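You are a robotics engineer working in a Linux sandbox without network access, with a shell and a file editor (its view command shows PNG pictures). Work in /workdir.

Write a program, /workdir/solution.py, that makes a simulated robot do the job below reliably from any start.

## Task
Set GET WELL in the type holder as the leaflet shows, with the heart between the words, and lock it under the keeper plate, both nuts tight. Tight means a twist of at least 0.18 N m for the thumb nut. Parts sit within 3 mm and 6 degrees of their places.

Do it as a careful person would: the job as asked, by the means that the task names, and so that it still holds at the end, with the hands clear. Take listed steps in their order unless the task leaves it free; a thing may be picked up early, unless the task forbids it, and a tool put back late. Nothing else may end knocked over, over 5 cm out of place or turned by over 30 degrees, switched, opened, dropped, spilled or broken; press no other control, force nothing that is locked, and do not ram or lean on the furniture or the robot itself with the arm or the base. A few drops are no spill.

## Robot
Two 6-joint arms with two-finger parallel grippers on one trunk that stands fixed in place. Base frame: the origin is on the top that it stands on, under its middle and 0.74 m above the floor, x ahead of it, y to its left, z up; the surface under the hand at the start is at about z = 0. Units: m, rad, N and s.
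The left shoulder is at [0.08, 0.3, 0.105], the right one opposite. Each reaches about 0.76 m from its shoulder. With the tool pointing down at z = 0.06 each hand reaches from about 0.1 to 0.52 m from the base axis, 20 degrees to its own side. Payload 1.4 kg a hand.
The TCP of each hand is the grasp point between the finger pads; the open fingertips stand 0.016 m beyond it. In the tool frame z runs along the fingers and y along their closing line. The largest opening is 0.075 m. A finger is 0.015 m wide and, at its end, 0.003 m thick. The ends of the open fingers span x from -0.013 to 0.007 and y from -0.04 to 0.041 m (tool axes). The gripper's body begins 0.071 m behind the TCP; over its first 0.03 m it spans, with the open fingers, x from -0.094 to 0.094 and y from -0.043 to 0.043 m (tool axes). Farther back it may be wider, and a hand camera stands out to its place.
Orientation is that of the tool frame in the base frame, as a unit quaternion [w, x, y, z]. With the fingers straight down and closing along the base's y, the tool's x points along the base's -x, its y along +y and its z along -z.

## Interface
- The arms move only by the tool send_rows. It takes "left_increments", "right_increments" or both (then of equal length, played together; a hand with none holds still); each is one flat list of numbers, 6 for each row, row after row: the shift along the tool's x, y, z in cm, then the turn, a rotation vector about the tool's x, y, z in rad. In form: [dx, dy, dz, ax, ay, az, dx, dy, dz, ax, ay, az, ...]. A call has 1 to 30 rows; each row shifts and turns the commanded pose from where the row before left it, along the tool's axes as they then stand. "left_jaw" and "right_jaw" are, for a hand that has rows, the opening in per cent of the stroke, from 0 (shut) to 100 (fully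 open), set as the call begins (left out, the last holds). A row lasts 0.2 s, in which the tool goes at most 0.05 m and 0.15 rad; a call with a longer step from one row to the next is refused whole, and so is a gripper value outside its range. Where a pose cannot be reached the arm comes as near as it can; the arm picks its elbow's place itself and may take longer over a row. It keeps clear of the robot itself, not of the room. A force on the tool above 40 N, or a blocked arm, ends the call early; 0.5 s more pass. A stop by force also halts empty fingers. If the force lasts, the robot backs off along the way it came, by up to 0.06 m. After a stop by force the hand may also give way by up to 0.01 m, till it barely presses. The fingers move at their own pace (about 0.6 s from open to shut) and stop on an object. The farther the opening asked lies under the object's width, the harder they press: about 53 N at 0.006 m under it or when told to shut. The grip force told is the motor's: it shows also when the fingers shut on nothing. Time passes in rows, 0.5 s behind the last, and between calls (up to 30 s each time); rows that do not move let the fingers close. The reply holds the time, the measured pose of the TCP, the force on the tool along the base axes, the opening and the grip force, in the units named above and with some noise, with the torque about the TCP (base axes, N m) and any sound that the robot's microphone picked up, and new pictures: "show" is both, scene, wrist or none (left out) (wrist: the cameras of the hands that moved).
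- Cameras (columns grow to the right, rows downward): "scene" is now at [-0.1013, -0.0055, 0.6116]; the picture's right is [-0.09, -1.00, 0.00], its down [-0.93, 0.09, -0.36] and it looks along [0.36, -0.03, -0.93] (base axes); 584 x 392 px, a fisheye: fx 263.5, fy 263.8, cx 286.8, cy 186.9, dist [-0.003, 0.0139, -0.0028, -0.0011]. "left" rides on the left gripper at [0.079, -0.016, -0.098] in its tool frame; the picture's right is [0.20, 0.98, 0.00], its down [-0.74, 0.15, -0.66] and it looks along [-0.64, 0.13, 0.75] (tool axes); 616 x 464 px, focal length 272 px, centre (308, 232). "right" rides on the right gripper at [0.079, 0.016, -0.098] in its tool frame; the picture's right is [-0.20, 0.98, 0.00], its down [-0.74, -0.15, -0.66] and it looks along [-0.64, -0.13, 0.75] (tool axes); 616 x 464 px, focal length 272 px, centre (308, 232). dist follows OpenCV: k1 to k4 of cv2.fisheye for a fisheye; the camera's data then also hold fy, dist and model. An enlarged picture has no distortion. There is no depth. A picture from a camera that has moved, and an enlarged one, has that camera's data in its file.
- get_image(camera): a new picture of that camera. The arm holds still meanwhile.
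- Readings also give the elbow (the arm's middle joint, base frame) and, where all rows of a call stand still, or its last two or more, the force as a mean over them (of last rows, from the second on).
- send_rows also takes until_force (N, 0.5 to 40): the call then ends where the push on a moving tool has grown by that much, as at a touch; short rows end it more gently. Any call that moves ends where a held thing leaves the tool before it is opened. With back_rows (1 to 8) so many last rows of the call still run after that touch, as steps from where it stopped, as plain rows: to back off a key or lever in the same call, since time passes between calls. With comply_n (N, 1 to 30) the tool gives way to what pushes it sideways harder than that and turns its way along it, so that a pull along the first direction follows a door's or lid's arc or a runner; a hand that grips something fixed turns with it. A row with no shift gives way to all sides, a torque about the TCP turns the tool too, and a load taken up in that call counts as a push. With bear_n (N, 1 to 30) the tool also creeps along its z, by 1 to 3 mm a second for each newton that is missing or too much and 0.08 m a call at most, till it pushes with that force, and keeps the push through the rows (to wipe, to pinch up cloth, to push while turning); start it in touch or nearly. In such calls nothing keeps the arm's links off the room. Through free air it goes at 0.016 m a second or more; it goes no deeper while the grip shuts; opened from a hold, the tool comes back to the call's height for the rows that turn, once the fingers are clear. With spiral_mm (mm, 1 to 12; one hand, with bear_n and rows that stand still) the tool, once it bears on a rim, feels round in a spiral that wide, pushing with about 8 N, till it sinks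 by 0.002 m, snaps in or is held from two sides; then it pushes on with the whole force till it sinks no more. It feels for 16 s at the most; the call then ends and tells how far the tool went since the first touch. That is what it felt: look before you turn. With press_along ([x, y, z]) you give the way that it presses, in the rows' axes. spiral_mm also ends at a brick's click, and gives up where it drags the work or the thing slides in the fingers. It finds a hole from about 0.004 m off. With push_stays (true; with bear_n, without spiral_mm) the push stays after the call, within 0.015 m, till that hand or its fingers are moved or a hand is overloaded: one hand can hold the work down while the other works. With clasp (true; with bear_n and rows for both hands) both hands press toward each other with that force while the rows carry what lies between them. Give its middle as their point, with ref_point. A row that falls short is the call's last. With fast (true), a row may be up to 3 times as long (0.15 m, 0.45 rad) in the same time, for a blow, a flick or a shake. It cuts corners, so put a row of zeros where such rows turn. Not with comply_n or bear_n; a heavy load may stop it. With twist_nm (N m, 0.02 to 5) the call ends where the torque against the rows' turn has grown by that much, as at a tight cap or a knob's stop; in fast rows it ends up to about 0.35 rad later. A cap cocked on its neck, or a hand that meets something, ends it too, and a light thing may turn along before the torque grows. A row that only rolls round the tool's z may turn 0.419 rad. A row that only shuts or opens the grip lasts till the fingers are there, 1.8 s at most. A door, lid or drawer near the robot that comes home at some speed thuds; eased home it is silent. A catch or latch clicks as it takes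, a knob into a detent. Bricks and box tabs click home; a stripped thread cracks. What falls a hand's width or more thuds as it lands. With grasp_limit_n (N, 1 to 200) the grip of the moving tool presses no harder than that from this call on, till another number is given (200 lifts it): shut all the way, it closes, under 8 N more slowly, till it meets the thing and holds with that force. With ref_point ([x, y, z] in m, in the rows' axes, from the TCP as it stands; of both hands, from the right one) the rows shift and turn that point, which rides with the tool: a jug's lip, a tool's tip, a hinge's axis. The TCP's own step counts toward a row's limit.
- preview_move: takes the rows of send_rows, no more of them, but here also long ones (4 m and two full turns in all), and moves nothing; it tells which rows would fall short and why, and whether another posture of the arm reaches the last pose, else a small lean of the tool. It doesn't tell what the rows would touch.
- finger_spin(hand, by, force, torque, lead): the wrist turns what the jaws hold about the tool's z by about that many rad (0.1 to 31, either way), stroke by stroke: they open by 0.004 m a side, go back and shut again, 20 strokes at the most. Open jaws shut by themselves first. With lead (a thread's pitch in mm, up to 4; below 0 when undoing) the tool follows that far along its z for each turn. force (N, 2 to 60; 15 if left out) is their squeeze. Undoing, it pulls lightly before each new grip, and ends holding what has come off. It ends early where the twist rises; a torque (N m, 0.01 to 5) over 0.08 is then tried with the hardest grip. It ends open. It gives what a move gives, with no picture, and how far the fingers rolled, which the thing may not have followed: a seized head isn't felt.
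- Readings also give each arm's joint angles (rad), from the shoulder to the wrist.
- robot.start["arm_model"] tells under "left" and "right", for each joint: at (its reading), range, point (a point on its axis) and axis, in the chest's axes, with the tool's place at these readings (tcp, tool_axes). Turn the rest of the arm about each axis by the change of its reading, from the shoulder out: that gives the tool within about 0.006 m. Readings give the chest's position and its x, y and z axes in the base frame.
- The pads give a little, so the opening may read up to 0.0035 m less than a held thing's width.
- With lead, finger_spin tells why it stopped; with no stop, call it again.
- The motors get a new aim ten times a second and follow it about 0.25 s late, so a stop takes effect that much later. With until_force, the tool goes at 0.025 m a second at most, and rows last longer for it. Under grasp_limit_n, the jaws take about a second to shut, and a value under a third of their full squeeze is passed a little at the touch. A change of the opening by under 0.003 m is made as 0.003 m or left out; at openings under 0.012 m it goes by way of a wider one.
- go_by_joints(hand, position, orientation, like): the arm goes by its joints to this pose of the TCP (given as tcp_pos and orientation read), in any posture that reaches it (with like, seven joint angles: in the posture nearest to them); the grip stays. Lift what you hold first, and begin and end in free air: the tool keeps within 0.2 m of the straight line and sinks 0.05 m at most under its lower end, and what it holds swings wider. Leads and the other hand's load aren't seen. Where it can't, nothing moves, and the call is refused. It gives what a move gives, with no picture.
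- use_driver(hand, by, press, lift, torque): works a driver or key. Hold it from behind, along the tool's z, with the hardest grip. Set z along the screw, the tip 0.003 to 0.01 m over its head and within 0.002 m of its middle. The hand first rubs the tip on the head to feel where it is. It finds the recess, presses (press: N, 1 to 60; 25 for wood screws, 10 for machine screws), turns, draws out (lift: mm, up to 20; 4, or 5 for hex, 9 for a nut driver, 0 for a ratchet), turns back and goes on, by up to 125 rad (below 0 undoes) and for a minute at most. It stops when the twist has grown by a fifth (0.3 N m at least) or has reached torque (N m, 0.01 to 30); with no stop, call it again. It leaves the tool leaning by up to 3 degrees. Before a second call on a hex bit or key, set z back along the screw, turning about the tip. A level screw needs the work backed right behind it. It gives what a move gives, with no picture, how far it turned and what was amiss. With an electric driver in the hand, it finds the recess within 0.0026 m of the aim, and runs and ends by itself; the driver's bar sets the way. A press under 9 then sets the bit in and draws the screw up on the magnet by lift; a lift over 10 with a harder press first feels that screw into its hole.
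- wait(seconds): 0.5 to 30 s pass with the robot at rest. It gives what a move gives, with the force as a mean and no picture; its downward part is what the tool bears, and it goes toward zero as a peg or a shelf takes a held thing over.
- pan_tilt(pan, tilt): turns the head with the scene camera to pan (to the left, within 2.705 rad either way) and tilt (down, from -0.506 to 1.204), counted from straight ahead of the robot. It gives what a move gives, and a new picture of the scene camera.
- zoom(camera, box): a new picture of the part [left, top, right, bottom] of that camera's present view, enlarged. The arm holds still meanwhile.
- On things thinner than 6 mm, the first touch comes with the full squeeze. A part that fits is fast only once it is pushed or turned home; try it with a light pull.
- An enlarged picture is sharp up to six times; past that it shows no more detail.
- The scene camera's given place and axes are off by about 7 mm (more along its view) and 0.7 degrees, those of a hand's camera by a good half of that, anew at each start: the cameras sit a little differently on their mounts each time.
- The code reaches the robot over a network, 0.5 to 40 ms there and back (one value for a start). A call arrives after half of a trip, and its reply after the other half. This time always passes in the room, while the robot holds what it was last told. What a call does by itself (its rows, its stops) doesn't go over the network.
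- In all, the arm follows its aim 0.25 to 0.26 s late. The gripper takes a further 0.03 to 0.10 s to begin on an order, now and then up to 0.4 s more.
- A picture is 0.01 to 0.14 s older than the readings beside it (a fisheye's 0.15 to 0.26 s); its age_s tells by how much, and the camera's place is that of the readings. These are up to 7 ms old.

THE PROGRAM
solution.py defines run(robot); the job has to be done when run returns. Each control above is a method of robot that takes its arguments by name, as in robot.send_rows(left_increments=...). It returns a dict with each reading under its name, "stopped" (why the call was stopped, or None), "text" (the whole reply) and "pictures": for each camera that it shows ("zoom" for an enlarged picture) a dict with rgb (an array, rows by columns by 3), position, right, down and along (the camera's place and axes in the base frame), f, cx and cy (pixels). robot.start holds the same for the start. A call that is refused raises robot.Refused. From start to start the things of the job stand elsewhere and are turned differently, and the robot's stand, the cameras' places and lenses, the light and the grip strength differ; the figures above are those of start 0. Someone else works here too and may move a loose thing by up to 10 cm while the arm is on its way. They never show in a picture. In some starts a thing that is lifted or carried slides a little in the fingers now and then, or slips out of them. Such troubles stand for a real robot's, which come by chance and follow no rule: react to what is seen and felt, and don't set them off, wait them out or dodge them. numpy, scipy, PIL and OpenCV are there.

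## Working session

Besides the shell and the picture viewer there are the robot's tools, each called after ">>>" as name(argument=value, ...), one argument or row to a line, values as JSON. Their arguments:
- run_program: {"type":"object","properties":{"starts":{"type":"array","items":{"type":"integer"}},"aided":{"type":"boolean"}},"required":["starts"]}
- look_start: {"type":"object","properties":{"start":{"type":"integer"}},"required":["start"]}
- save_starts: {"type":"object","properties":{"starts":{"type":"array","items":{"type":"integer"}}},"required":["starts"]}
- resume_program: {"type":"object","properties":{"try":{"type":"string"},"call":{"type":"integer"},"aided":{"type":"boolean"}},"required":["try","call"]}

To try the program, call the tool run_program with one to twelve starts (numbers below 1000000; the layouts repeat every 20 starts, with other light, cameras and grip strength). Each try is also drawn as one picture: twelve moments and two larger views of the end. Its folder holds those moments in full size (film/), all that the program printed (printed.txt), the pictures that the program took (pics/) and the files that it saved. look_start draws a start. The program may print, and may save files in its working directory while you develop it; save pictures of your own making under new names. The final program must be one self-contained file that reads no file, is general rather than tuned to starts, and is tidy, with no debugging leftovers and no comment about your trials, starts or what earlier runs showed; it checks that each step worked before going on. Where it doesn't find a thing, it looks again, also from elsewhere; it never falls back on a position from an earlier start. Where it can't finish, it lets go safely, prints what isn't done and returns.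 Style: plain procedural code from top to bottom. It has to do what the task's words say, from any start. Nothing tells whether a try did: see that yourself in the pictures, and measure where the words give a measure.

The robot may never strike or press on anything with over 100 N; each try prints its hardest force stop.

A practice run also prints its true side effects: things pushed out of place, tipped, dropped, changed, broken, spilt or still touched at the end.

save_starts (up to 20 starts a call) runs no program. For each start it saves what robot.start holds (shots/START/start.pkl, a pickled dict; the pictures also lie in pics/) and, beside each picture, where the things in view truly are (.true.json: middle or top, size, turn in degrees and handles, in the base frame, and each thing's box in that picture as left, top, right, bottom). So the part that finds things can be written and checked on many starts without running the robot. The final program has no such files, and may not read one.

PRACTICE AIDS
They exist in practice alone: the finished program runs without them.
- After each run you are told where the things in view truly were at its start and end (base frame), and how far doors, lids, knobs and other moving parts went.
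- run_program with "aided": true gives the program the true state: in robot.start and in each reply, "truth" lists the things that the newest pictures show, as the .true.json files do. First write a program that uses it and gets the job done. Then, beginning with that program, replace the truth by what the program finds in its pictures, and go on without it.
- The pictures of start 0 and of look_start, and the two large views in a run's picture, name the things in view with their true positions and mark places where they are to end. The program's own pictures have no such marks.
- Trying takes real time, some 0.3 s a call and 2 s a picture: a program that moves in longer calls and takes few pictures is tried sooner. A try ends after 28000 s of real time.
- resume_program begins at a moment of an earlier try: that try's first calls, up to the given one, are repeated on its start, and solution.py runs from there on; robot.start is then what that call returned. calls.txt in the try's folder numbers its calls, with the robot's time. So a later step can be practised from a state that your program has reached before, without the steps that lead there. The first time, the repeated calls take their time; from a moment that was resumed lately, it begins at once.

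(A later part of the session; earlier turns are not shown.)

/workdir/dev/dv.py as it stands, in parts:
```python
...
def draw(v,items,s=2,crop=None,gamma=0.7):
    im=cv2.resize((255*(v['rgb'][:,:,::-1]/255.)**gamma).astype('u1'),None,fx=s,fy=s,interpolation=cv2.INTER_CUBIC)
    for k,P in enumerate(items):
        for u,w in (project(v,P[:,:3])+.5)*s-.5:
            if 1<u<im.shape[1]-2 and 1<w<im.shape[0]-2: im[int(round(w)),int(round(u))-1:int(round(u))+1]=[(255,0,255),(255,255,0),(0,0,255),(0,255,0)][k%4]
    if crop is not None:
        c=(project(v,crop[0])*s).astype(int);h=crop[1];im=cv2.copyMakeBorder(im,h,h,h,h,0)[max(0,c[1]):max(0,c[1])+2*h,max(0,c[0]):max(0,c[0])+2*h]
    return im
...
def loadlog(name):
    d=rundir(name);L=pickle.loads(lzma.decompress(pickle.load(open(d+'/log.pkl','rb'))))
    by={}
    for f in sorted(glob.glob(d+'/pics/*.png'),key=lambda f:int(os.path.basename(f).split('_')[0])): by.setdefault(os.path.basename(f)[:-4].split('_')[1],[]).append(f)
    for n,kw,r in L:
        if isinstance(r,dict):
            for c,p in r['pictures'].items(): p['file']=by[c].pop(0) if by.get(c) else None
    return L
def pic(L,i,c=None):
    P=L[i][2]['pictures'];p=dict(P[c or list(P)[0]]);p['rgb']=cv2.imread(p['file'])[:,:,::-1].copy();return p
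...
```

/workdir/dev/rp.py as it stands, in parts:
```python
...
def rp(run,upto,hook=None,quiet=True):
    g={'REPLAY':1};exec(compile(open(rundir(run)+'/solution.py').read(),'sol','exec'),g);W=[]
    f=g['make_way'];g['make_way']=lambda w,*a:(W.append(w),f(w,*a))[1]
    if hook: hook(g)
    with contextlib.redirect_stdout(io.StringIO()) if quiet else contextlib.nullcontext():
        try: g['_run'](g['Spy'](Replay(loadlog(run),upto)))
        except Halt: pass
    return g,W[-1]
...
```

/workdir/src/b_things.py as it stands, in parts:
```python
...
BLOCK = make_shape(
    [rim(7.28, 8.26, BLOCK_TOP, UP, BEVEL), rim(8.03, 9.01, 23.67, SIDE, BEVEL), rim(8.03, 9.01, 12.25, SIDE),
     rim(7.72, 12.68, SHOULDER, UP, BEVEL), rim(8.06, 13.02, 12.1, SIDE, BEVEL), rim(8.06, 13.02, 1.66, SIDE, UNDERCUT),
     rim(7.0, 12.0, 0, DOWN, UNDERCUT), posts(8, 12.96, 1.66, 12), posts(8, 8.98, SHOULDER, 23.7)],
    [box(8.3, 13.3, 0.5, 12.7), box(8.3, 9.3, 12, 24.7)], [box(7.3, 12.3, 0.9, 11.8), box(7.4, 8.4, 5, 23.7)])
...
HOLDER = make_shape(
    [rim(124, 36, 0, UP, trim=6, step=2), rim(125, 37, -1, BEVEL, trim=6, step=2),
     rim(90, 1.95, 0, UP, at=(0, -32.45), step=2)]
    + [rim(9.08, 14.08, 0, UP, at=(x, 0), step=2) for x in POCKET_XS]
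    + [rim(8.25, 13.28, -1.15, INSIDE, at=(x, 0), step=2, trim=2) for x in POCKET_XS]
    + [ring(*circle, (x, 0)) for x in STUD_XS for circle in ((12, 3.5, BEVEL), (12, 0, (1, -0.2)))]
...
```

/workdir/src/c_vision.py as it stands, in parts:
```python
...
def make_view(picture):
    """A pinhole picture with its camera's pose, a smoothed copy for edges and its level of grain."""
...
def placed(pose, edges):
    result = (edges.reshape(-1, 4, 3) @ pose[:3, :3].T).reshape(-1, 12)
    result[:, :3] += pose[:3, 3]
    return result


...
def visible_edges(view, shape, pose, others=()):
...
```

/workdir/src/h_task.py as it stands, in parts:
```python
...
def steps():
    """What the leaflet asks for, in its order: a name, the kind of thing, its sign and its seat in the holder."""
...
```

```bash
cd /workdir && cat build.sh dev/shim.py dev/w1.py dev/ed.py dev/dv.py dev/rp.py dev/brief.sh; ls dev; nproc; free -g
```

```text
#!/bin/bash
# build.sh [extra dev files...]  -> dev build ; build.sh final -> clean
cd /workdir
if [ "$1" = final ]; then cat src/[a-y]_*.py > solution.py; else cat src/[a-y]_*.py dev/shim.py "$@" > solution.py; fi
python -m py_compile solution.py && wc -l solution.py

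# ======== dev shim
import lzma as _lz, pickle as _pk, traceback as _tb, time as _time, base64 as _b64
np.set_printoptions(precision=2,suppress=True,linewidth=170)
LOG=[]
class Spy:
    def __init__(s,robot):
        s.r=robot;s.start=robot.start;s.Refused=robot.Refused;s.keep('start',{},robot.start)
    def keep(s,name,kw,r):
        e={k:v for k,v in r.items() if k!='pictures'};e['pictures']={}
        for c,p in r.get('pictures',{}).items():
            e['pictures'][c]={k:v for k,v in p.items() if k!='rgb'}
        LOG.append((name,kw,e))
    def __getattr__(s,name):
        def f(**kw):
            try: r=getattr(s.r,name)(**kw)
            except s.Refused as x: LOG.append((name,kw,str(x)));raise
            s.keep(name,kw,r);return r
        return f
def say(*a): print('[%d]'%(len(LOG)-1),*[round(float(x),2) if isinstance(x,(float,np.floating)) else x for x in a])
def dd(a,b): return (difference(a,b)*[1,1,1,1/DEGREE,1/DEGREE,1/DEGREE]).round(1)
def ps(p): return '(%.1f %.1f %.1f yaw %.1f tilt %.1f)'%(*p[:3,3],heading(p)/DEGREE,tilt_of(p)/DEGREE)
def watch(name,after):
    f=globals()[name]
    def g(*a,**k):
        n=len(LOG);r=f(*a,**k);after(r,len(LOG)-n,*a,**k);return r
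    globals()[name]=g
_run=globals().get('run')
def run(robot):
    t=_time.process_time()
    try: globals().get('experiment',_run)(Spy(robot))
    except Exception: print(_tb.format_exc())
    finally:
        if 'REPLAY' not in globals(): _pk.dump(_lz.compress(_pk.dumps(LOG)),open('log.pkl','wb'))
        print('calls',len(LOG),'cpu %.0f'%(_time.process_time()-t));print('\n'*3000)
def thaw(robot):
    import zlib
    w=_pk.loads(zlib.decompress(_b64.b64decode(STATE)));w['robot']=robot
    for a in w['arms'].values(): a['robot']=robot
    for t in w['things']:
        for i in t.pop('gi',[]): t['grip']=SETTING_GRIPS[t['kind']][i]
    return w
def tn(t): return '%s:%s'%(t['kind'],t['sign'])
def _things(w): say('things',['%s %.2f %s%s'%(t['sign'] or t['kind'],t['match'],middle_of(t)[:2].round().astype(int),'!' if t['sure'] else '') for t in w['things'] if t['seat'] is None])
watch('survey',lambda r,n,w:_things(w))
watch('look_about',lambda r,n,w,a:_things(w))
SC=[]
def _sc(name):
    f=globals()[name]
    def g(view,shape,*a,**k):
        r=f(view,shape,*a,**k);SC.append(([n for n in SHAPES if SHAPES[n] is shape]+['?'])[0][0]+'%.2f'%r[1]);return r
    globals()[name]=g
_sc('fit_edges');_sc('search_edges')
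def sc(n=4):
    r=' '.join(SC[-n:]);SC.clear();return r
watch('find_holder',lambda r,n,w:say('holder',ps(w['holder']['pose']),sc(1)))
watch('choose_grip',lambda r,n,w,t,s:say('grip',tn(t),ps(t['pose']),r[0]['name'],'w',r[1]['width'],'set' if any(r[1] is g for g in SETTING_GRIPS[t['kind']]) else 'relay','lean %.0f'%(lean_of(t['pose']@r[1]['tool'])/DEGREE),'previews',n))
watch('find_again',lambda r,n,w,a,t:say(' found',r,tn(t),ps(t['pose']),'m %.2f %.2f'%(t.get('merit',0),t['match']),sc(1)))
def hs(t):
    off=inverse(t['grip']['tool'])@inverse(t['held']);return 'held off %s %s'%(off[:3,3].round(1),(turn_of(off)/DEGREE).round(1))
watch('pick_up',lambda r,n,w,a,t,g:say(' picked',n,'gap %.1f'%gap_now(a),hs(t),sc(30)))
watch('choose_spot',lambda r,n,w,a,s:say(' spot',ps(r)))
watch('lay_down',lambda r,n,w,a,s:say(' laid',n))
def _si(r,n,w,a,s,reach):
    R=w['holder']['pose'][:3,:3];d=r@R
    say('  sight',(d.mean(0) if len(d)>2 else d.ravel()).round(1),'max %.1f'%length(r[:,:2]).max(),hs(a['load']),ps(w['holder']['pose']),sc(3),'F',a['reading'][a['name']+'_force'])
watch('sight',_si)
watch('sits_right',lambda r,n,w,a,t,s:say(' sits',r,dd(inverse(w['holder']['pose'])@t['pose'],s),sc(2)))
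watch('recover',lambda r,n,w:say('recovered',sc(6)))
watch('fit_arm',lambda r,n,arm,S:say('calibrated',arm['name'],arm['offsets']*1e3,arm['mount'][:3,3],'grid',ps(arm['grid']),len(S)))
watch('turn_nut',lambda r,n,w,a,s,o:say('  turn',r,'h %.1f'%(s[2,3]-11),'T',a['reading'][a['name']+'_ft_torque'],'gf',a['reading'][a['name']+'_gripper_force'],'roll %.2f'%polar(a,tool_now(a))[5]))
watch('draw_tight',lambda r,n,w,a,s:say('  tight',r,n,'h %.1f'%(s[2,3]-11),[e[2][a['name']+'_ft_torque'][2] for e in LOG[-n:]]))
MV=[]
watch('move_to',lambda r,n,a,t,within=1.0,points=HAND_POINTS,**k:(MV.append(n),say('   move_to off',n,'%.1f/%.1f'%(farthest(tool_now(a),t,points),within),'elbow %.2f'%joints_now(a)[2]) if farthest(tool_now(a),t,points)>within+1 else 0))
def sub(f,a,b):
    s=open('/workdir/src/'+f).read();assert s.count(a)==1,(f,a,s.count(a));open('/workdir/src/'+f,'w').write(s.replace(a,b))
def redef(f,name,new):
    import re
    s=open('/workdir/src/'+f).read();a=s.index('def '+name+'(');m=re.search(r'\n\n\n(?=\S)|\n*\Z',s[a:]);
    open('/workdir/src/'+f,'w').write(s[:a]+new.strip('\n')+s[a+m.start():])
import glob,os,sys,json,pickle
for f in sorted(glob.glob('/workdir/src/[a-y]_*.py')): exec(compile(open(f).read(),f,'exec'))
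sys.path.append('/workdir');from mont import mont
from io0 import loadpic,loadrun
np.set_printoptions(precision=3,suppress=True,linewidth=170)
def V(f):
    if not f.startswith('/'): f=glob.glob('/workdir/runs/'+f.split(':')[0]+'*/pics/'+f.split(':')[1]+'*.png')[-1]
    v=make_view(loadpic(f));v['file']=f;return v
def draw(v,items,s=2,crop=None,gamma=0.7):
    im=cv2.resize((255*(v['rgb'][:,:,::-1]/255.)**gamma).astype('u1'),None,fx=s,fy=s,interpolation=cv2.INTER_CUBIC)
    for k,P in enumerate(items):
        for u,w in (project(v,P[:,:3])+.5)*s-.5:
            if 1<u<im.shape[1]-2 and 1<w<im.shape[0]-2: im[int(round(w)),int(round(u))-1:int(round(u))+1]=[(255,0,255),(255,255,0),(0,0,255),(0,255,0)][k%4]
    if crop is not None:
        c=(project(v,crop[0])*s).astype(int);h=crop[1];im=cv2.copyMakeBorder(im,h,h,h,h,0)[max(0,c[1]):max(0,c[1])+2*h,max(0,c[0]):max(0,c[0])+2*h]
    return im
def bundle(obs,model,par,fixed,widths=(3,2,2,1.5,1.5,1,1,.8,.8),damp=3.):
    """obs: dicts view,pose,spread,(others),(key),(arg); poses sharing key are one"""
    names=[k for k in par if k not in fixed];K=len(names);keys=sorted({o.setdefault('key',i) for i,o in enumerate(obs)},key=str)
    for o in obs: o.setdefault('about',o['pose'])
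    for wd in widths:
        H=np.zeros((K+6*len(keys),)*2);b=np.zeros(len(H));sc=[]
        for o in obs:
            v=o['view'];arg=o.get('arg',());M=model(par,*arg);E=M['edges'];vis=visible_edges(v,M,o['pose'],o.get('others',()))
            ok=(E[:,None,:6]==vis[None,:,:6]).all(2).any(1)
            e=placed(o['pose'],E[ok]);w_=max(.7,wd*v['f']/900);n,m,w=nearest_edges(v,e,w_);p0=project(v,e[:,:3])
            J=np.zeros((len(m),len(H)));i=K+6*keys.index(o['key'])
            for k in range(K): J[:,k]=((project(v,apply(o['pose'],model({**par,names[k]:par[names[k]]+1e-4},*arg)['edges'][ok,:3]))-p0)*n).sum(1)/1e-4
            for k in range(6): J[:,i+k]=((project(v,apply(nudged(o['pose'],np.eye(6)[k]*1e-5),E[ok,:3]))-p0)*n).sum(1)/1e-5
            W=w/(1+(m/w_)**2)**2;H+=(J.T*W)@J;b+=(J.T*W)@m;F=1/np.square(o['spread'],dtype=float);H[i:i+6,i:i+6]+=np.diag(F);b[i:i+6]+=F*difference(o['about'],o['pose'])
            sc.append(np.mean(w*np.exp(-.5*m*m)))
        dx=np.linalg.solve(H+np.diag([damp]*K+[1e-6]*6*len(keys)),b)
        for k in range(K): par[names[k]]+=dx[k]
        for o in obs: i=K+6*keys.index(o['key']);o['pose']=nudged(o['pose'],dx[i:i+6])
    print(np.round(sc,2));print({k:round(float(v),2) for k,v in par.items()})
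def tool_read(r,h):
    q=r[h+'_orientation'];T=shift(1000*np.array(r[h+'_tcp_pos']));T[:3,:3]=Rotation.from_quat([*q[1:],q[0]]).as_matrix();return T
import lzma
def rundir(name): return glob.glob('/workdir/runs/'+name)[0] if '*' in name else '/workdir/runs/'+name
def loadlog(name):
    d=rundir(name);L=pickle.loads(lzma.decompress(pickle.load(open(d+'/log.pkl','rb'))))
    by={}
    for f in sorted(glob.glob(d+'/pics/*.png'),key=lambda f:int(os.path.basename(f).split('_')[0])): by.setdefault(os.path.basename(f)[:-4].split('_')[1],[]).append(f)
    for n,kw,r in L:
        if isinstance(r,dict):
            for c,p in r['pictures'].items(): p['file']=by[c].pop(0) if by.get(c) else None
    return L
def pic(L,i,c=None):
    P=L[i][2]['pictures'];p=dict(P[c or list(P)[0]]);p['rgb']=cv2.imread(p['file'])[:,:,::-1].copy();return p
def truth0(s):
    th={}
    for c in ['scene','left','right']:
        for t in json.load(open(f'/workdir/shots/{s%20}/pics/000_{c}.true.json'))['things']: th[(t['name'],tuple(t['centre']))]=t
    return list(th.values())
"""replay: rp(run, upto, code='own'|'new') -> (globals, world); snapshot for resume"""
from dv import *
import io,contextlib,base64,zlib
class Halt(BaseException): pass
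class Replay:
    class Refused(Exception): pass
    def __init__(s,L,upto): s.L=L;s.i=0;s.upto=upto;s.start=s.get(0)
    def get(s,i):
        r=s.L[i][2]
        if isinstance(r,str): raise s.Refused(r)
        return {**r,'pictures':{c:pic(s.L,i,c) for c in r['pictures']}}
    def __getattr__(s,name):
        def f(**kw):
            s.i+=1
            if s.i>s.upto or s.i>=len(s.L): raise Halt()
            assert s.L[s.i][0]==name,(s.i,name,s.L[s.i][0])
            return s.get(s.i)
        return f
def rp(run,upto,hook=None,quiet=True):
    g={'REPLAY':1};exec(compile(open(rundir(run)+'/solution.py').read(),'sol','exec'),g);W=[]
    f=g['make_way'];g['make_way']=lambda w,*a:(W.append(w),f(w,*a))[1]
    if hook: hook(g)
    with contextlib.redirect_stdout(io.StringIO()) if quiet else contextlib.nullcontext():
        try: g['_run'](g['Spy'](Replay(loadlog(run),upto)))
        except Halt: pass
    return g,W[-1]
def freeze(g,w):
    w['robot']=None
    for a in w['arms'].values():
        a['robot']=None;a['reading']={k:v for k,v in a['reading'].items() if k!='pictures'}
    for t in w['things']:
        if 'grip' in t: t['gi']=[i for i,x in enumerate(g['SETTING_GRIPS'][t['kind']]) if x is t['grip']]
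    return pickle.dumps(w)
if __name__=='__main__':
    run,upto=sys.argv[1],int(sys.argv[2]);g,w=rp(run,upto);L=loadlog(run)
    for n,a in w['arms'].items():
        v=make_view(pic(L,0,n));a.setdefault('lens',{'f':v['f'],'centre':v['centre'],'size':np.array(v['rgb'].shape[1::-1])})
    open('/workdir/dev/st_%s_%d.py'%(run,upto),'w').write("STATE=%r\n"%base64.b64encode(zlib.compress(freeze(g,w))))
#!/bin/bash
for d in /workdir/runs/$1_*; do echo "== $(basename $d): taps $(grep -c ' sight ' $d/printed.txt) picks $(grep -c ' picked ' $d/printed.txt) off $(grep -c 'move_to off' $d/printed.txt)"; grep -E 'Trying|Not done|GET WELL|Traceback|Error|^calls|sits False|found False' $d/printed.txt | cut -c1-${2:-170} | uniq -c | head -${3:-14}; grep ' tight ' $d/printed.txt | sed -E 's/(\[[0-9]+\]) +tight (\w+ [0-9]+ h \S+).*, (.*, .*)\]/\1 \2 \3/' | tr '\n' ';'; echo; done
V.pkl
a1.py
a10.py
a11.py
a12.py
a13.py
a14.py
a15.py
a16.py
a17.py
a18.py
a19.py
a2.py
a20.py
a21.py
a22.py
a23.py
a24.py
a25.py
a26.py
a27.py
a3.py
a4.py
a5.py
a6.py
a7.py
a8.py
a9.py
brief.sh
dv.py
e1.py
e2.py
e3.py
e4.py
ed.py
edge0.py
grid0.py
io0.py
kin0.py
lib0.py
rp.py
shim.py
st_010_start3_801.py
w1.py
x1.py
x2.py
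x3.py
x4.py
x5.py
x6.py
2
               total        used        free      shared  buff/cache   available
Mem:               3           0           3           0           0           3
Swap:              0           0           0
```

```bash
cd /workdir && ls runs | tail -12; ls runs/018_start26 runs/018_start26/pics | head -40; sed -n 1,60p runs/018_start26/printed.txt | cut -c1-220
```

```text
010_start6
011_start3
012_start3
013_start3
014_start3
015_start3
016_start3
017_start3
018_start22
018_start26
018_start28
018_start30
runs/018_start26:
calls.txt
film
film.png
log.pkl
pics
printed.txt
solution.py

runs/018_start26/pics:
000_left.json
000_left.png
000_right.json
000_right.png
000_scene.json
000_scene.png
007_zoom.json
007_zoom.png
008_left.json
008_left.png
011_left.json
011_left.png
013_left.json
013_left.png
016_left.json
016_left.png
018_left.json
018_left.png
021_left.json
021_left.png
023_left.json
023_left.png
029_zoom.json
029_zoom.png
030_right.json
030_right.png
032_right.json
032_right.png
035_right.json
035_right.png
[19] calibrated left [  0.    -7.72   0.82 -71.15   7.3  -28.2 ] [ 78.39 -16.85 -98.06] grid (-10.8 20.8 0.0 yaw 0.0 tilt 0.0) 7
[36] calibrated right [  0.    -2.49   2.94 -16.14 -25.8  -31.26] [ 74.36  17.35 -95.41] grid (1.3 -30.4 0.0 yaw -0.2 tilt 0.0) 7
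[48] things ['plate 0.00 [ 422 -232]', 'holder 0.00 [ 296 -204]', 'C 0.95 [ 322 -431]', 'heart 0.97 [ 273 -511]', 'E 0.95 [ 266 -459]', 'nut 0.00 [ 397 -502]', 'T 0.99 [208  97]', 'G 0.96 [129  49]', 'W 0.93 [ 487 -217]'
[51] things ['plate 0.00 [ 422 -232]', 'holder 0.00 [ 296 -204]', 'C 0.95 [ 322 -431]', 'heart 0.97 [ 273 -511]', 'E 0.95 [ 266 -459]', 'nut 0.00 [ 397 -502]', 'T 0.99 [208  97]', 'G 0.96 [129  49]', 'W 0.93 [ 487 -217]'
[53] things ['plate 0.00 [ 422 -232]', 'holder 0.00 [ 296 -204]', 'C 0.95 [ 322 -431]', 'heart 0.97 [ 273 -511]', 'E 0.95 [ 266 -459]', 'nut 0.00 [ 397 -502]', 'T 0.99 [208  97]', 'G 0.96 [129  49]', 'W 0.93 [ 487 -217]'
[55] holder (300.2 -204.0 22.8 yaw 102.3 tilt 0.3) h0.66
[56] grip block:G (128.9 48.5 3.2 yaw 86.0 tilt 0.9) right w 18 set lean 1 previews 1
[59]  found True block:G (130.1 53.4 0.4 yaw 87.0 tilt 0.2) m 2.20 0.87 b0.43
[73]  picked 14 gap 17.0 held off [ 1.  -0.  -0.2] [ 0.1  0.2 -0.4] b0.87 b0.88 b0.90
[76]   sight [  1.3  -1.  -31.1] max 1.6 held off [ 1.   0.  -0.3] [ 0.2  0.2 -0.2] (299.8 -204.0 23.0 yaw 102.3 tilt 0.3) h0.59 h0.76 b0.89 F [0.6, 0.7, 0.0]
[79]   sight [ 1.6 -0.3 -8.6] max 1.8 held off [ 1.2  0.  -0.5] [ 0.1  0.1 -0.3] (300.0 -204.1 23.1 yaw 102.3 tilt 0.2) h0.71 h0.74 b0.91 F [0.3, -0.2, -1.1]
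[82]   sight [ 2.3 -1.1 -6.1] max 2.6 held off [ 1.2  0.  -0.6] [ 0.   0.  -0.3] (299.6 -202.6 23.1 yaw 102.3 tilt 0.1) h0.69 h0.89 b0.91 F [0.1, 0.8, 5.8]
[85]   sight [ 0.9 -0.  -2.2] max 0.9 held off [ 0.3 -0.3  0.9] [ 0.   0.2 -0.4] (299.6 -202.6 23.1 yaw 102.3 tilt 0.1) h0.79 h0.88 b0.89 F [0.0, 0.3, -0.9]
[90]  sits False [-1.5 -0.3  2.7  0.  -0.2  0. ] h0.80 b0.77
Trying the G in pocket 1 again, as the block does not sit right.
[90] recovered 
[91] grip block:G (314.9 -271.1 19.1 yaw 102.4 tilt 0.2) right w 18 set lean 0 previews 1
[95]  found True block:G (314.8 -273.7 7.4 yaw 102.4 tilt 0.5) m 1.68 0.80 n0.15
Trying the G in pocket 1 again, as no hand can take hold of a block where it lies.
[95] recovered 
Trying the G in pocket 1 again, as no hand can take hold of a block where it lies.
[95] recovered 
Trying the G in pocket 1 again, as no hand can take hold of a block where it lies.
[95] recovered 
Trying the G in pocket 1 again, as no hand can take hold of a block where it lies.
[95] recovered 
Trying the G in pocket 1 again, as no hand can take hold of a block where it lies.
[95] recovered 
Trying the G in pocket 1 again, as no hand can take hold of a block where it lies.
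[95] recovered 
Trying the G in pocket 1 again, as no hand can take hold of a block where it lies.
[95] recovered 
Trying the G in pocket 1 again, as no hand can take hold of a block where it lies.
[95] recovered 
Trying the G in pocket 1 again, as no hand can take hold of a block where it lies.
[95] recovered 
Trying the G in pocket 1 again, as no hand can take hold of a block where it lies.
[95] recovered 
Trying the G in pocket 1 again, as no hand can take hold of a block where it lies.
[95] recovered 
Trying the G in pocket 1 again, as no hand can take hold of a block where it lies.
[95] recovered 
Trying the G in pocket 1 again, as no hand can take hold of a block where it lies.
[95] recovered 
Trying the G in pocket 1 again, as no hand can take hold of a block where it lies.
[95] recovered 
Trying the G in pocket 1 again, as no hand can take hold of a block where it lies.
Not done: the G in pocket 1, the E in pocket 2, the T in pocket 3, the heart in pocket 4, the W in pocket 5, the E in pocket 6, the L in pocket 7, the L in pocket 8, the keeper plate, the left nut, the right nut; the G i
calls 97 cpu 14
```

```bash
cd /workdir/dev && cat > b1.py <<'E'
from rp import *
g,w=rp('018_start26',90)
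L=loadlog('018_start26')
for i in range(84,91): print(i,L[i][0],{k:v for k,v in L[i][1].items() if 'incr' not in k},L[i][2]['right_tcp_pos'],L[i][2]['right_finger_gap'])
arm=w['arms']['right']
v=make_view(pic(L,90));v['pose']=g['tool_now'](arm)@arm['mount']
t=[t for t in w['things'] if t['sign']=='G'][0]
seat=w['holder']['pose']@steps()[0][3]
ims=[draw(v,[placed(w['holder']['pose'],HOLDER['edges']),placed(seat,visible_edges(v,BLOCK,seat)),placed(t['pose'],visible_edges(v,BLOCK,t['pose']))],2)]
v2=make_view(pic(L,89));v2['pose']=v['pose']
ims.append(draw(v2,[placed(w['holder']['pose'],HOLDER['edges'])],2))
cv2.imwrite('/tmp/a.png',np.vstack([ims[0],ims[1]]))
E
python b1.py
```

```text
Traceback (most recent call last):
  File "/workdir/dev/b1.py", line 4, in <module>
    for i in range(84,91): print(i,L[i][0],{k:v for k,v in L[i][1].items() if 'incr' not in k},L[i][2]['right_tcp_pos'],L[i][2]['right_finger_gap'])
                                                                                               ~~~~~~~^^^^^^^^^^^^^^^^^
KeyError: 'right_tcp_pos'
```

View /tmp/a.png

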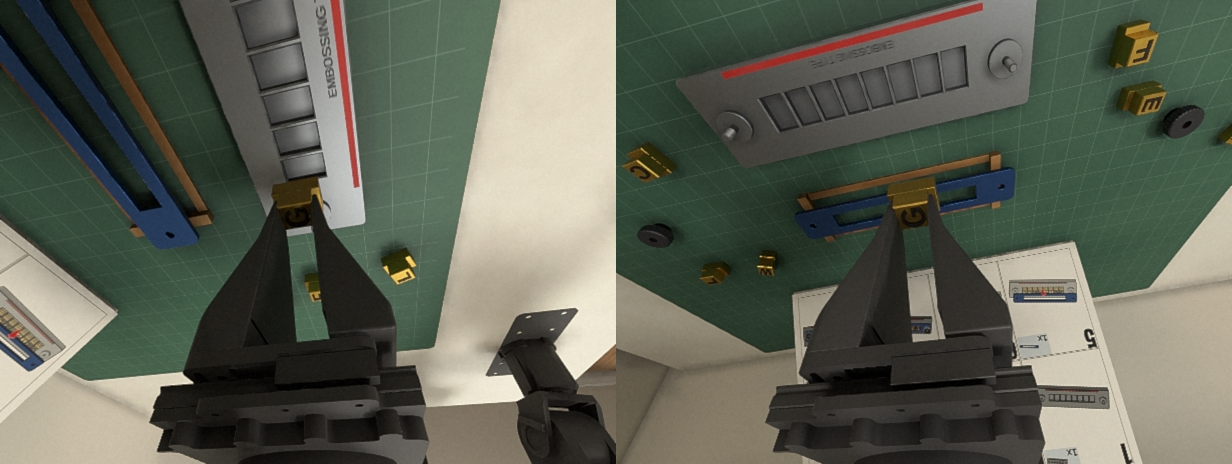

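```bash
cd /workdir/dev && sed -i "s/L\[i\]\[2\]\['right_tcp_pos'\],L\[i\]\[2\]\['right_finger_gap'\]/L[i][2].get('right_tcp_pos'),L[i][2].get('right_finger_gap')/" b1.py && python b1.py
```

```text
84 get_image {'camera': 'right'} None None
85 zoom {'camera': 'right', 'box': [200, 119, 413, 279]} None None
86 send_rows {} [0.3112, -0.268, 0.045] 0.017
87 send_rows {'right_jaw': 37.333333333333336} [0.311, -0.2685, 0.0455] 0.0282
88 send_rows {} [0.3102, -0.2688, 0.0916] 0.0282
89 get_image {'camera': 'right'} None None
90 zoom {'camera': 'right', 'box': [236, 109, 377, 215]} None None
```

View /tmp/a.png

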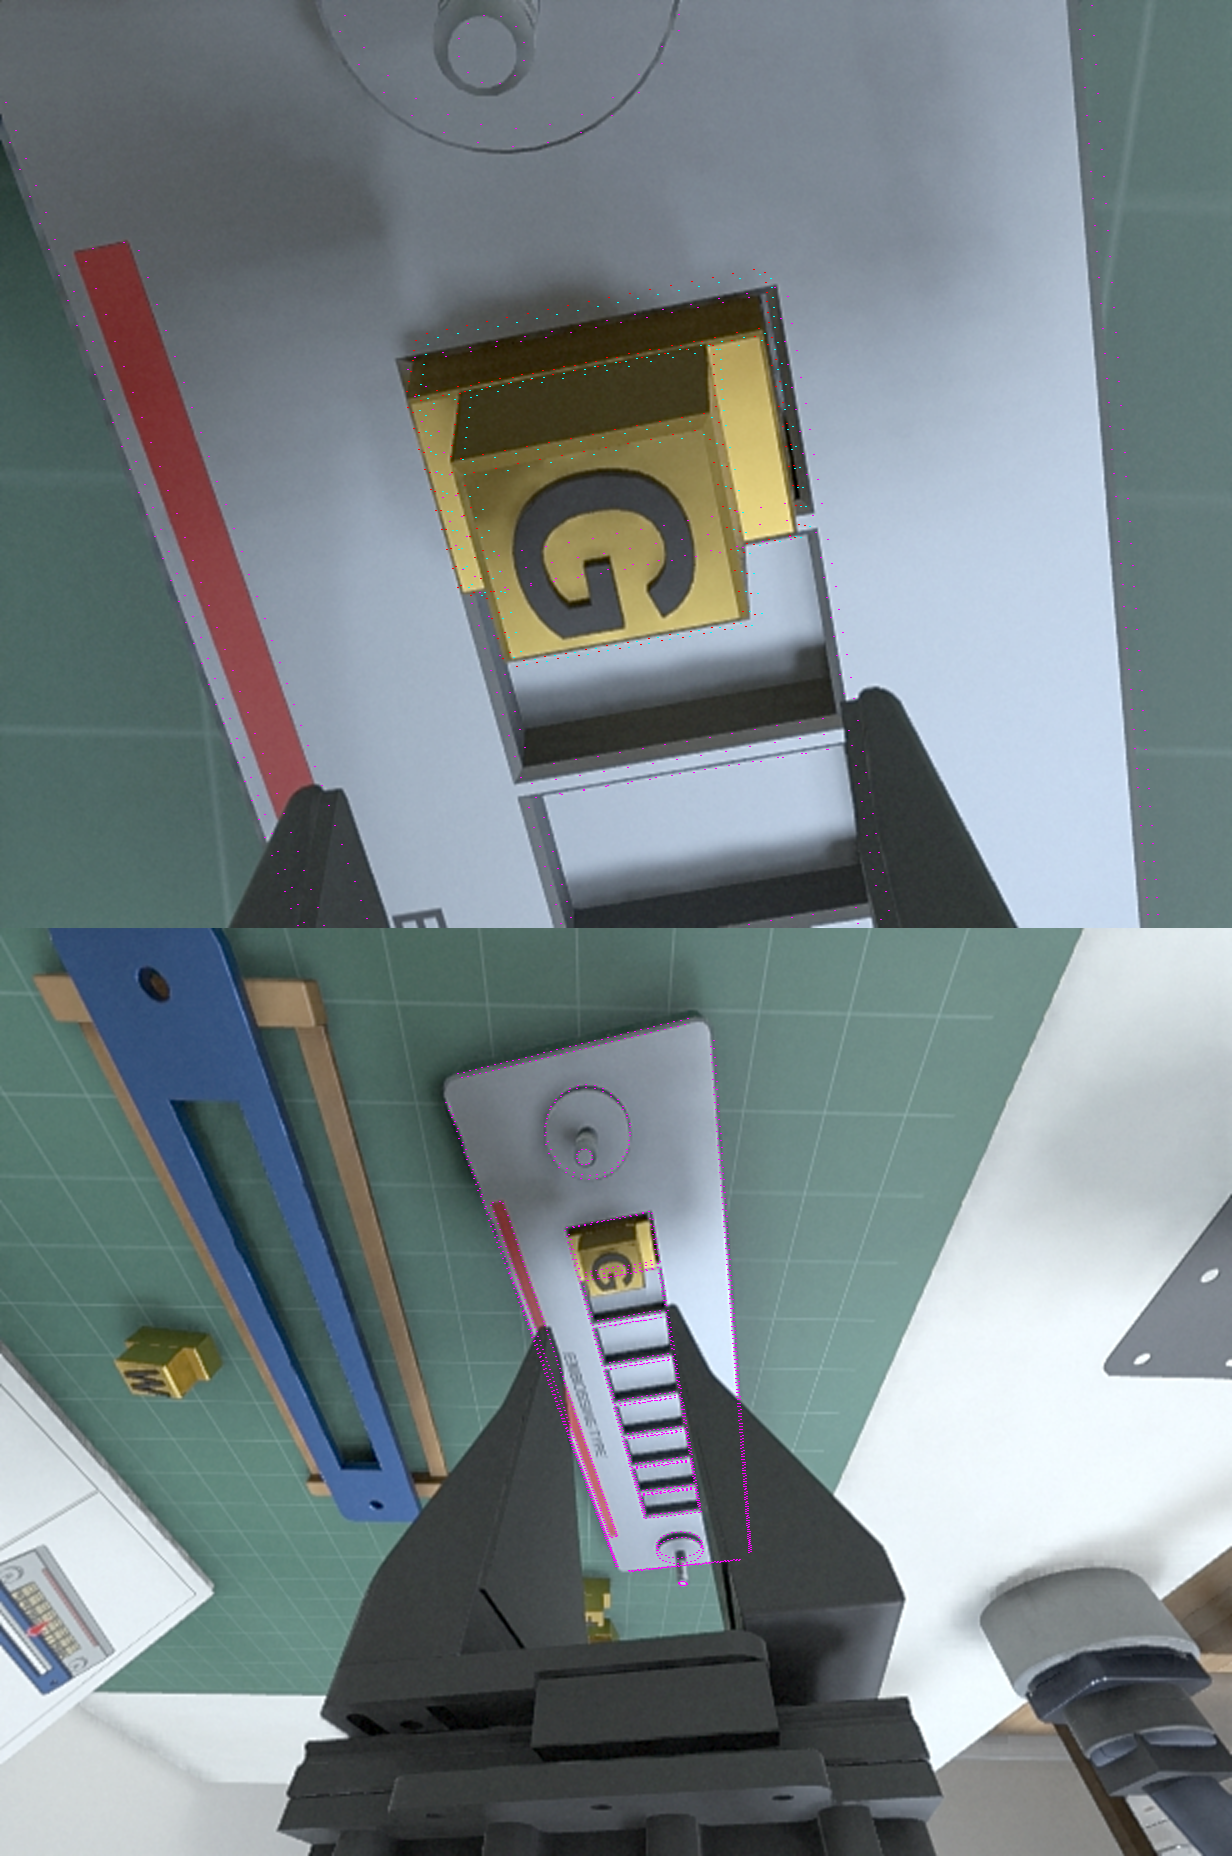

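```bash
cd /workdir && grep -v '^$' runs/018_start28/printed.txt | cut -c1-200 | grep -v ' sight ' | head -150
```

```text
[19] calibrated left [  0.    -6.07   2.88 -23.04  27.04 -94.79] [  79.2   -18.47 -102.78] grid (28.6 -26.5 0.0 yaw 0.5 tilt 0.0) 7
[36] calibrated right [  0.    -3.19  -0.91 -28.32 -62.8   -1.67] [ 78.4   16.06 -93.43] grid (9.6 18.7 0.0 yaw -1.1 tilt 0.0) 7
[48] things ['plate 0.00 [ 416 -137]', 'holder 0.00 [ 301 -184]', 'E 0.93 [ 350 -479]', 'heart 0.97 [ 277 -507]', 'L 0.96 [ 157 -348]', 'G 0.96 [185 214]', 'block 0.00 [156 139]', 'T 0.99 [129  48]', 
[52] things ['plate 0.00 [ 416 -137]', 'holder 0.00 [ 301 -184]', 'E 0.93 [ 350 -479]', 'heart 0.97 [ 277 -507]', 'L 0.96 [ 157 -348]', 'G 0.96 [185 214]', 'block 0.00 [156 139]', 'T 0.99 [129  48]', 
[54] things ['plate 0.00 [ 416 -137]', 'holder 0.00 [ 301 -184]', 'E 0.93 [ 350 -479]', 'heart 0.97 [ 277 -507]', 'L 0.96 [ 157 -348]', 'G 0.96 [185 214]', 'block 0.00 [156 139]', 'T 0.99 [129  48]', 
[57] holder (319.8 -183.0 23.2 yaw -97.6 tilt 0.1) h0.66
[58] grip block:G (184.8 213.9 7.7 yaw 111.3 tilt 0.5) right w 18 relay lean 22 previews 1
[61]  found True block:G (212.6 208.5 5.2 yaw 110.5 tilt 0.5) m 2.22 0.81 b0.37
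[62] grip block:G (212.6 208.5 5.2 yaw 110.5 tilt 0.5) right w 18 relay lean 32 previews 1
[65]  found True block:G (212.7 208.6 5.4 yaw 110.3 tilt 0.6) m 2.07 0.75 b0.42
[86]  picked 21 gap 16.9 held off [ 0.5 -0.1  1.3] [-0.7 -0.3  0.2] b0.75 b0.74 b0.70 b0.71 b0.70 b0.62 b0.50 b0.49 b0.63 b0.48 b0.60 b0.71
[87]  spot (230.9 -476.8 5.3 yaw -120.2 tilt 1.1)
[97]  laid 11
[98] grip block:G (232.1 -478.1 6.0 yaw -120.2 tilt 0.0) right w 18 set lean 0 previews 1
[102]  found True block:G (231.3 -479.7 6.3 yaw -119.9 tilt 0.0) m 2.23 0.88 b0.29
[114]  picked 12 gap 17.1 held off [ 1.  -0.1  0.1] [-0.7 -0.2 -0.5] b0.87 b0.87 b0.88
[128]  sits True [-0.7  0.4 -0.5  0.1  0.   0.4] h0.79 b0.89
[129] grip block:E (350.5 -478.6 3.7 yaw -81.4 tilt 0.6) right w 16 relay lean 8 previews 1
[132]  found True block:E (362.8 -471.1 6.2 yaw -79.9 tilt 0.1) m 2.26 0.90 b0.29
[133] grip block:E (362.8 -471.1 6.2 yaw -79.9 tilt 0.1) right w 16 relay lean 8 previews 1
[136]  found True block:E (362.9 -471.2 6.0 yaw -80.4 tilt 0.5) m 2.21 0.90 b0.22
[150]  picked 14 gap 15.4 held off [-0.   0.1  0.4] [ 0.2  0.  -0.2] b0.85 b0.77 b0.84
[151]  spot (247.1 -428.9 5.1 yaw 149.9 tilt 0.5)
[158]  laid 8
[159] grip block:E (248.6 -429.7 6.0 yaw 149.8 tilt 0.0) right w 18 set lean 0 previews 1
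[162]  found True block:E (248.4 -429.3 6.2 yaw 149.7 tilt 0.1) m 2.28 0.92 b0.36
[174]  picked 12 gap 17.1 held off [ 0.2 -0.   0.3] [-0.2 -0.3 -0.2] b0.90 b0.90 b0.91
[188]  sits True [-0.7  0.3 -0.4 -0.1 -0.1  0.1] h0.77 b0.89
[189] grip block:T (129.1 47.8 8.2 yaw -54.7 tilt 0.4) right w 18 set lean 0 previews 1
[192]  found False block:T (129.1 47.8 8.2 yaw -54.7 tilt 0.4) m 2.12 0.99 
[195] things ['plate 0.00 [ 416 -137]', 'holder 0.00 [ 320 -183]!', 'heart 0.97 [ 277 -507]', 'L 0.96 [ 157 -348]', 'block 0.00 [156 139]', 'C 0.95 [ 311 -341]', 'nut 0.00 [ 402 -408]', 'W 0.88 [ 496 
[196] grip block:T (87.9 72.0 0.6 yaw -68.0 tilt 0.2) right w 18 set lean 12 previews 1
[199]  found True block:T (75.1 76.7 0.4 yaw -72.1 tilt 0.4) m 2.23 0.82 b0.36
[201] grip block:T (75.1 76.7 0.4 yaw -72.1 tilt 0.4) right w 18 relay lean 0 previews 2
[204]  found True block:T (75.1 77.3 -0.1 yaw 108.0 tilt 0.3) m 2.09 0.66 b0.27
[205] grip block:T (75.1 77.3 -0.1 yaw 108.0 tilt 0.3) right w 18 relay lean 0 previews 1
[208]  found True block:T (75.0 77.4 0.0 yaw 108.0 tilt 0.3) m 2.10 0.66 b0.25
[219]    move_to off 5 3.2/1.0 elbow 1.38
[225]  picked 17 gap 17.1 held off [-1.3  0.4 -1.4] [ 1.3  0.3 -0.4] b0.60 b0.63 b0.60 b0.84 b0.84 b0.74 b0.84 b0.60 b0.84 b0.49 b0.53 b0.84
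[226]  spot (294.8 -428.8 5.3 yaw 59.6 tilt 1.3)
Trying the T in pocket 3 again, as the right arm stopped: stopped in row 7 (right hand): the held thing left the tool; the commanded pose is now the measured one.
[229] recovered 
[230] grip block:None (166.4 132.7 15.1 yaw 154.5 tilt 88.5) right w 26 relay lean 4 previews 1
[233]  found False block:None (166.4 132.7 15.1 yaw 154.5 tilt 88.5) m 1.67 0.00 b0.42
[239] things ['plate 0.00 [ 416 -137]', 'holder 0.00 [ 320 -183]!', 'heart 0.97 [ 277 -507]', 'L 0.96 [ 157 -348]', 'C 0.95 [ 311 -341]', 'nut 0.00 [ 402 -408]', 'W 0.88 [ 496 -351]', 'L 0.98 [314  19
[240] grip block:E (195.9 130.6 8.6 yaw -47.9 tilt 90.5) right w 26 relay lean 5 previews 1
[243]  found True block:E (194.8 131.9 10.5 yaw 154.8 tilt 89.2) m 1.92 0.81 b0.22
[244] grip block:F (334.2 63.4 6.5 yaw -91.3 tilt 0.2) right w 18 set lean 12 previews 1
[247]  found True block:F (335.4 61.9 5.9 yaw -91.1 tilt 0.2) m 2.25 0.83 b0.26
[260] things ['plate 0.00 [ 416 -137]', 'holder 0.00 [ 320 -183]!', 'heart 0.97 [ 277 -506]', 'L 0.96 [ 157 -348]', 'C 0.95 [ 311 -341]', 'nut 0.00 [ 402 -408]', 'W 0.93 [ 496 -351]', 'L 0.98 [314  19
[261] grip block:None (150.8 30.3 23.9 yaw -48.5 tilt 109.6) right w 16 relay lean 0 previews 1
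[265]  found True block:None (178.9 28.9 16.3 yaw -49.2 tilt 109.2) m 1.54 0.00 b0.27
[266] grip block:None (178.9 28.9 16.3 yaw -49.2 tilt 109.2) right w 16 relay lean 32 previews 1
[269]  found True block:T (177.2 29.8 19.9 yaw 128.8 tilt 108.1) m 1.93 0.87 b0.17
[270] grip block:T (177.2 29.8 19.9 yaw 128.8 tilt 108.1) right w 16 relay lean 31 previews 1
[274]  found True block:T (179.6 31.2 18.7 yaw 130.5 tilt 108.7) m 2.02 0.85 b0.33
[286]  picked 12 gap 15.4 held off [-0.6 -0.1  0.5] [-0.6  0.2  0.1] b0.52 b0.77 b0.83
[287]  spot (263.0 -388.7 14.0 yaw -179.6 tilt 42.2)
[295]  laid 9
[296] grip block:T (261.9 -387.8 6.0 yaw -179.4 tilt 0.0) right w 18 set lean 0 previews 1
[299]  found True block:T (260.3 -385.7 6.2 yaw -179.1 tilt 0.1) m 2.23 0.92 b0.30
[312]  picked 13 gap 17.1 held off [-0.   0.  -0.2] [-0.  -0.   0.1] b0.87 b0.89 b0.90
[328]  sits True [-0.2  0.3 -0.2 -0.2 -0.1 -0.1] h0.79 b0.86
[329] grip block:heart (277.2 -506.3 7.0 yaw -87.8 tilt 0.0) right w 16 relay lean 0 previews 1
[332]  found True block:heart (292.4 -499.6 6.3 yaw -87.7 tilt 0.1) m 2.28 0.97 b0.30
[333] grip block:heart (292.4 -499.6 6.3 yaw -87.7 tilt 0.1) right w 16 relay lean 8 previews 1
[336]  found True block:heart (292.3 -499.8 6.3 yaw -88.1 tilt 0.4) m 2.22 0.96 b0.21
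[345]    move_to off 5 2.1/1.0 elbow 1.96
[351]  picked 15 gap 15.4 held off [-0.4  0.1 -0.2] [ 0.6 -0.2  0.2] b0.65 b0.55 b0.86
[352]  spot (247.2 -428.9 5.2 yaw 150.2 tilt 0.9)
[360]  laid 9
[361] grip block:heart (247.4 -428.9 6.0 yaw 150.3 tilt 0.0) right w 18 set lean 0 previews 1
[364]  found True block:heart (247.1 -428.7 6.4 yaw 150.2 tilt 0.1) m 2.30 0.98 b0.35
[374]  picked 10 gap 17.1 held off [-1.2 -0.1 -0. ] [-0.3 -0.2 -0.1] b0.89 b0.90 b0.90
[388]  sits True [ 0.3  0.5  1.6 -0.1  0.2  0. ] h0.79 b0.74
[389] grip block:W (496.0 -350.8 4.0 yaw -148.4 tilt 0.8) right w 18 set lean 13 previews 1
[392]  found True block:W (506.6 -349.1 6.7 yaw -148.1 tilt 0.0) m 2.27 0.88 b0.33
[411]  picked 19 gap 17.1 held off [2.3 0.1 0.8] [0.1 0.4 0.1] b0.86 b0.85 b0.91
[439]  sits True [ 0.3  0.1  1.7 -0.   0.3 -0.2] h0.83 b0.76
[440] grip block:E (194.8 131.9 10.5 yaw 154.8 tilt 89.2) right w 26 relay lean 4 previews 1
[443]  found True block:E (195.1 131.3 10.4 yaw -123.3 tilt 90.0) m 1.91 0.79 b0.20
[457]    move_to off 5 2.7/1.0 elbow 1.23
[466]  picked 23 gap 25.1 held off [-1.6 -0.   0.6] [-0.   0.1 -0. ] b0.68 b0.80 b0.79 b0.79 b0.78 b0.79 b0.56 b0.59 b0.78 b0.58 b0.50 b0.79
[467]  spot (251.8 -21.2 11.5 yaw 120.0 tilt 50.1)
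[475]    move_to off 5 16.3/2.0 elbow 2.09
[478]  laid 12
[479] grip block:E (249.1 -21.1 30.4 yaw 119.1 tilt 49.4) right w 26 relay lean 6 previews 1
[483]  found False block:E (249.1 -21.1 30.4 yaw 119.1 tilt 49.4) m 1.91 0.79 b0.29
[485] things ['plate 0.00 [ 416 -137]', 'holder 0.00 [ 320 -183]!', 'L 0.96 [ 157 -348]', 'C 0.95 [ 311 -341]', 'nut 0.00 [ 402 -408]', 'L 0.98 [314  19]', 'F 1.00 [335  62]!', 'nut 0.00 [389 137]', '
[486] grip block:None (166.6 132.5 15.4 yaw 157.2 tilt 88.7) right w 26 relay lean 4 previews 1
[489]  found False block:None (166.6 132.5 15.4 yaw 157.2 tilt 88.7) m 1.66 0.00 b0.24
[491] things ['plate 0.00 [ 416 -137]', 'holder 0.00 [ 320 -183]!', 'L 0.96 [ 157 -348]', 'C 0.95 [ 311 -341]', 'nut 0.00 [ 402 -408]', 'L 0.98 [314  19]', 'F 1.00 [335  62]!', 'nut 0.00 [389 137]', '
[504] things ['plate 0.00 [ 416 -137]', 'holder 0.00 [ 320 -183]!', 'L 0.96 [ 157 -348]', 'C 0.95 [ 311 -341]', 'nut 0.00 [ 402 -408]', 'L 0.98 [314  19]', 'F 1.00 [335  62]!', 'nut 0.00 [389 137]', '
[505] grip block:None (218.4 -13.6 15.6 yaw 91.8 tilt 88.4) right w 26 relay lean 3 previews 1
[509]  found True block:None (242.6 -14.9 13.2 yaw 70.0 tilt 89.4) m 1.70 0.00 b0.21
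[510] grip block:None (242.6 -14.9 13.2 yaw 70.0 tilt 89.4) right w 26 relay lean 6 previews 1
[513]  found True block:None (242.4 -15.2 13.3 yaw 79.4 tilt 88.1) m 1.66 0.00 b0.16
[530]  picked 17 gap 25.1 held off [ 1.8  0.2 -0.5] [-0.1 -2.5 -0.3] b0.70 b0.68 b0.75 b0.74 b0.74 b0.73 b0.74 b0.67 b0.72 b0.57 b0.70 b0.74
[531]  spot (221.4 -66.4 12.6 yaw 29.8 tilt 62.5)
[539]  laid 9
[540] grip block:None (220.4 -67.2 12.7 yaw 29.8 tilt 62.6) right w 26 relay lean 2 previews 1
[543]  found True block:None (223.0 -65.3 13.1 yaw -47.7 tilt 89.8) m 1.73 0.00 b0.15
[544] grip block:None (223.0 -65.3 13.1 yaw -47.7 tilt 89.8) right w 26 relay lean 5 previews 1
[547]  found True block:None (223.5 -64.4 13.1 yaw 9.2 tilt 88.2) m 1.61 0.00 b0.13
[567]  picked 20 gap 24.9 held off [-0.3  0.1  0.4] [ 0.2 -0.3 -0.2] b0.67 b0.67 b0.72 b0.72 b0.70 b0.59 b0.71 b0.70 b0.72 b0.63 b0.71 b0.72
[568]  spot (222.7 -65.7 11.6 yaw 30.2 tilt 50.3)
[578]  laid 11
[579] grip block:None (223.5 -65.6 11.7 yaw 30.2 tilt 50.4) right w 26 relay lean 5 previews 1
[582]  found True block:None (227.1 -62.4 13.1 yaw -4.2 tilt 88.7) m 1.73 0.00 b0.15
[583] grip block:None (227.1 -62.4 13.1 yaw -4.2 tilt 88.7) right w 26 relay lean 4 previews 1
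[586]  found True block:None (226.4 -62.8 13.6 yaw 17.4 tilt 88.0) m 1.65 0.00 b0.12
[601]  picked 15 gap 24.9 held off [-0.5  0.2 -0.2] [ 0.2 -0.2  0.1] b0.71 b0.67 b0.72 b0.72 b0.69 b0.59 b0.73 b0.59 b0.66 b0.72 b0.71 b0.73
[602]  spot (222.8 -65.8 11.5 yaw 30.4 tilt 50.2)
[613]  laid 12
[614] grip block:None (224.7 -63.6 11.8 yaw 30.4 tilt 50.0) right w 26 relay lean 5 previews 1
[617]  found True block:None (228.5 -59.8 13.0 yaw -5.4 tilt 89.0) m 1.76 0.00 b0.19
[618] grip block:None (228.5 -59.8 13.0 yaw -5.4 tilt 89.0) right w 26 relay lean 4 previews 1
[621]  found True block:None (228.5 -59.6 13.0 yaw 13.4 tilt 88.2) m 1.62 0.00 b0.12
[638]  picked 17 gap 24.9 held off [-0.3  0.1 -0.7] [-0.1 -0.6  0.1] b0.71 b0.66 b0.72 b0.72 b0.70 b0.72 b0.58 b0.58 b0.70 b0.70 b0.51 b0.72
[639]  spot (222.7 -65.8 11.6 yaw 29.9 tilt 50.6)
[646]  laid 8
[647] grip block:None (222.6 -64.8 11.2 yaw 30.0 tilt 50.7) right w 26 relay lean 4 previews 1
[650]  found True block:None (225.9 -61.9 13.1 yaw -24.1 tilt 89.5) m 1.76 0.00 b0.18
[651] grip block:None (225.9 -61.9 13.1 yaw -24.1 tilt 89.5) right w 26 relay lean 5 previews 1
[654]  found True block:None (225.8 -61.7 13.9 yaw 21.5 tilt 87.8) m 1.66 0.00 b0.15
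[666]  picked 12 gap 24.9 held off [-0.5  0.1 -0.2] [ 0.1 -0.3  0.1] b0.68 b0.67 b0.73 b0.73 b0.69 b0.59 b0.73 b0.69 b0.73 b0.58 b0.73 b0.73
[667]  spot (222.8 -65.8 11.5 yaw 30.2 tilt 50.3)
[675]  laid 9
[676] grip block:None (223.0 -64.8 10.8 yaw 30.1 tilt 50.2) right w 26 relay lean 5 previews 1
[679]  found True block:None (227.6 -61.0 12.9 yaw -24.4 tilt 89.4) m 1.73 0.00 b0.19
[680] grip block:None (227.6 -61.0 12.9 yaw -24.4 tilt 89.4) right w 26 relay lean 4 previews 1
[683]  found True block:None (227.0 -61.4 12.8 yaw 4.1 tilt 88.6) m 1.61 0.00 b0.13
[699]  picked 16 gap 24.9 held off [-0.4  0.1 -0.7] [-0.   0.2  0.4] b0.66 b0.66 b0.72 b0.72 b0.68 b0.60 b0.68 b0.71 b0.72 b0.60 b0.69 b0.72
[700]  spot (222.8 -65.8 11.5 yaw 30.0 tilt 49.8)
[710]  laid 11
[711] grip block:None (222.1 -65.5 11.2 yaw 30.0 tilt 50.0) right w 26 relay lean 5 previews 1
[714]  found True block:None (226.0 -62.7 13.0 yaw -5.7 tilt 89.3) m 1.73 0.00 b0.17
[715] grip block:None (226.0 -62.7 13.0 yaw -5.7 tilt 89.3) right w 26 relay lean 4 previews 1
[718]  found True block:None (226.0 -62.5 13.5 yaw 16.0 tilt 87.8) m 1.65 0.00 b0.13
[731]  picked 13 gap 24.9 held off [0.  0.1 0.8] [ 0.2 -0.1 -0.2] b0.68 b0.68 b0.71 b0.70 b0.67 b0.59 b0.70 b0.70 b0.65 b0.60 b0.48 b0.70
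[732]  spot (222.7 -65.7 11.6 yaw 30.3 tilt 50.1)
[740]  laid 9
[741] grip block:None (222.7 -66.0 12.4 yaw 30.1 tilt 50.2) right w 26 relay lean 5 previews 1
[744]  found True block:None (226.0 -62.8 13.0 yaw -34.5 tilt 89.6) m 1.73 0.00 b0.15
[745] grip block:None (226.0 -62.8 13.0 yaw -34.5 tilt 89.6) right w 26 relay lean 5 previews 1
[748]  found True block:None (225.5 -62.9 13.8 yaw 19.2 tilt 87.6) m 1.69 0.00 b0.13
Trying the E in pocket 6 again, as the right arm stopped: stopped in row 4 (right hand): the held thing left the tool; the commanded pose is now the measured one.
[767] recovered b0.68 b0.68
[780] things ['plate 0.00 [ 416 -137]', 'holder 0.00 [ 320 -183]!', 'L 0.96 [ 157 -348]', 'C 0.95 [ 311 -341]', 'nut 0.00 [ 402 -408]', 'L 0.98 [314  19]', 'F 1.00 [335  62]!', 'nut 0.00 [389 137]', '
[781] grip block:None (205.6 -57.2 13.9 yaw 21.4 tilt 88.6) right w 26 relay lean 4 previews 1
```

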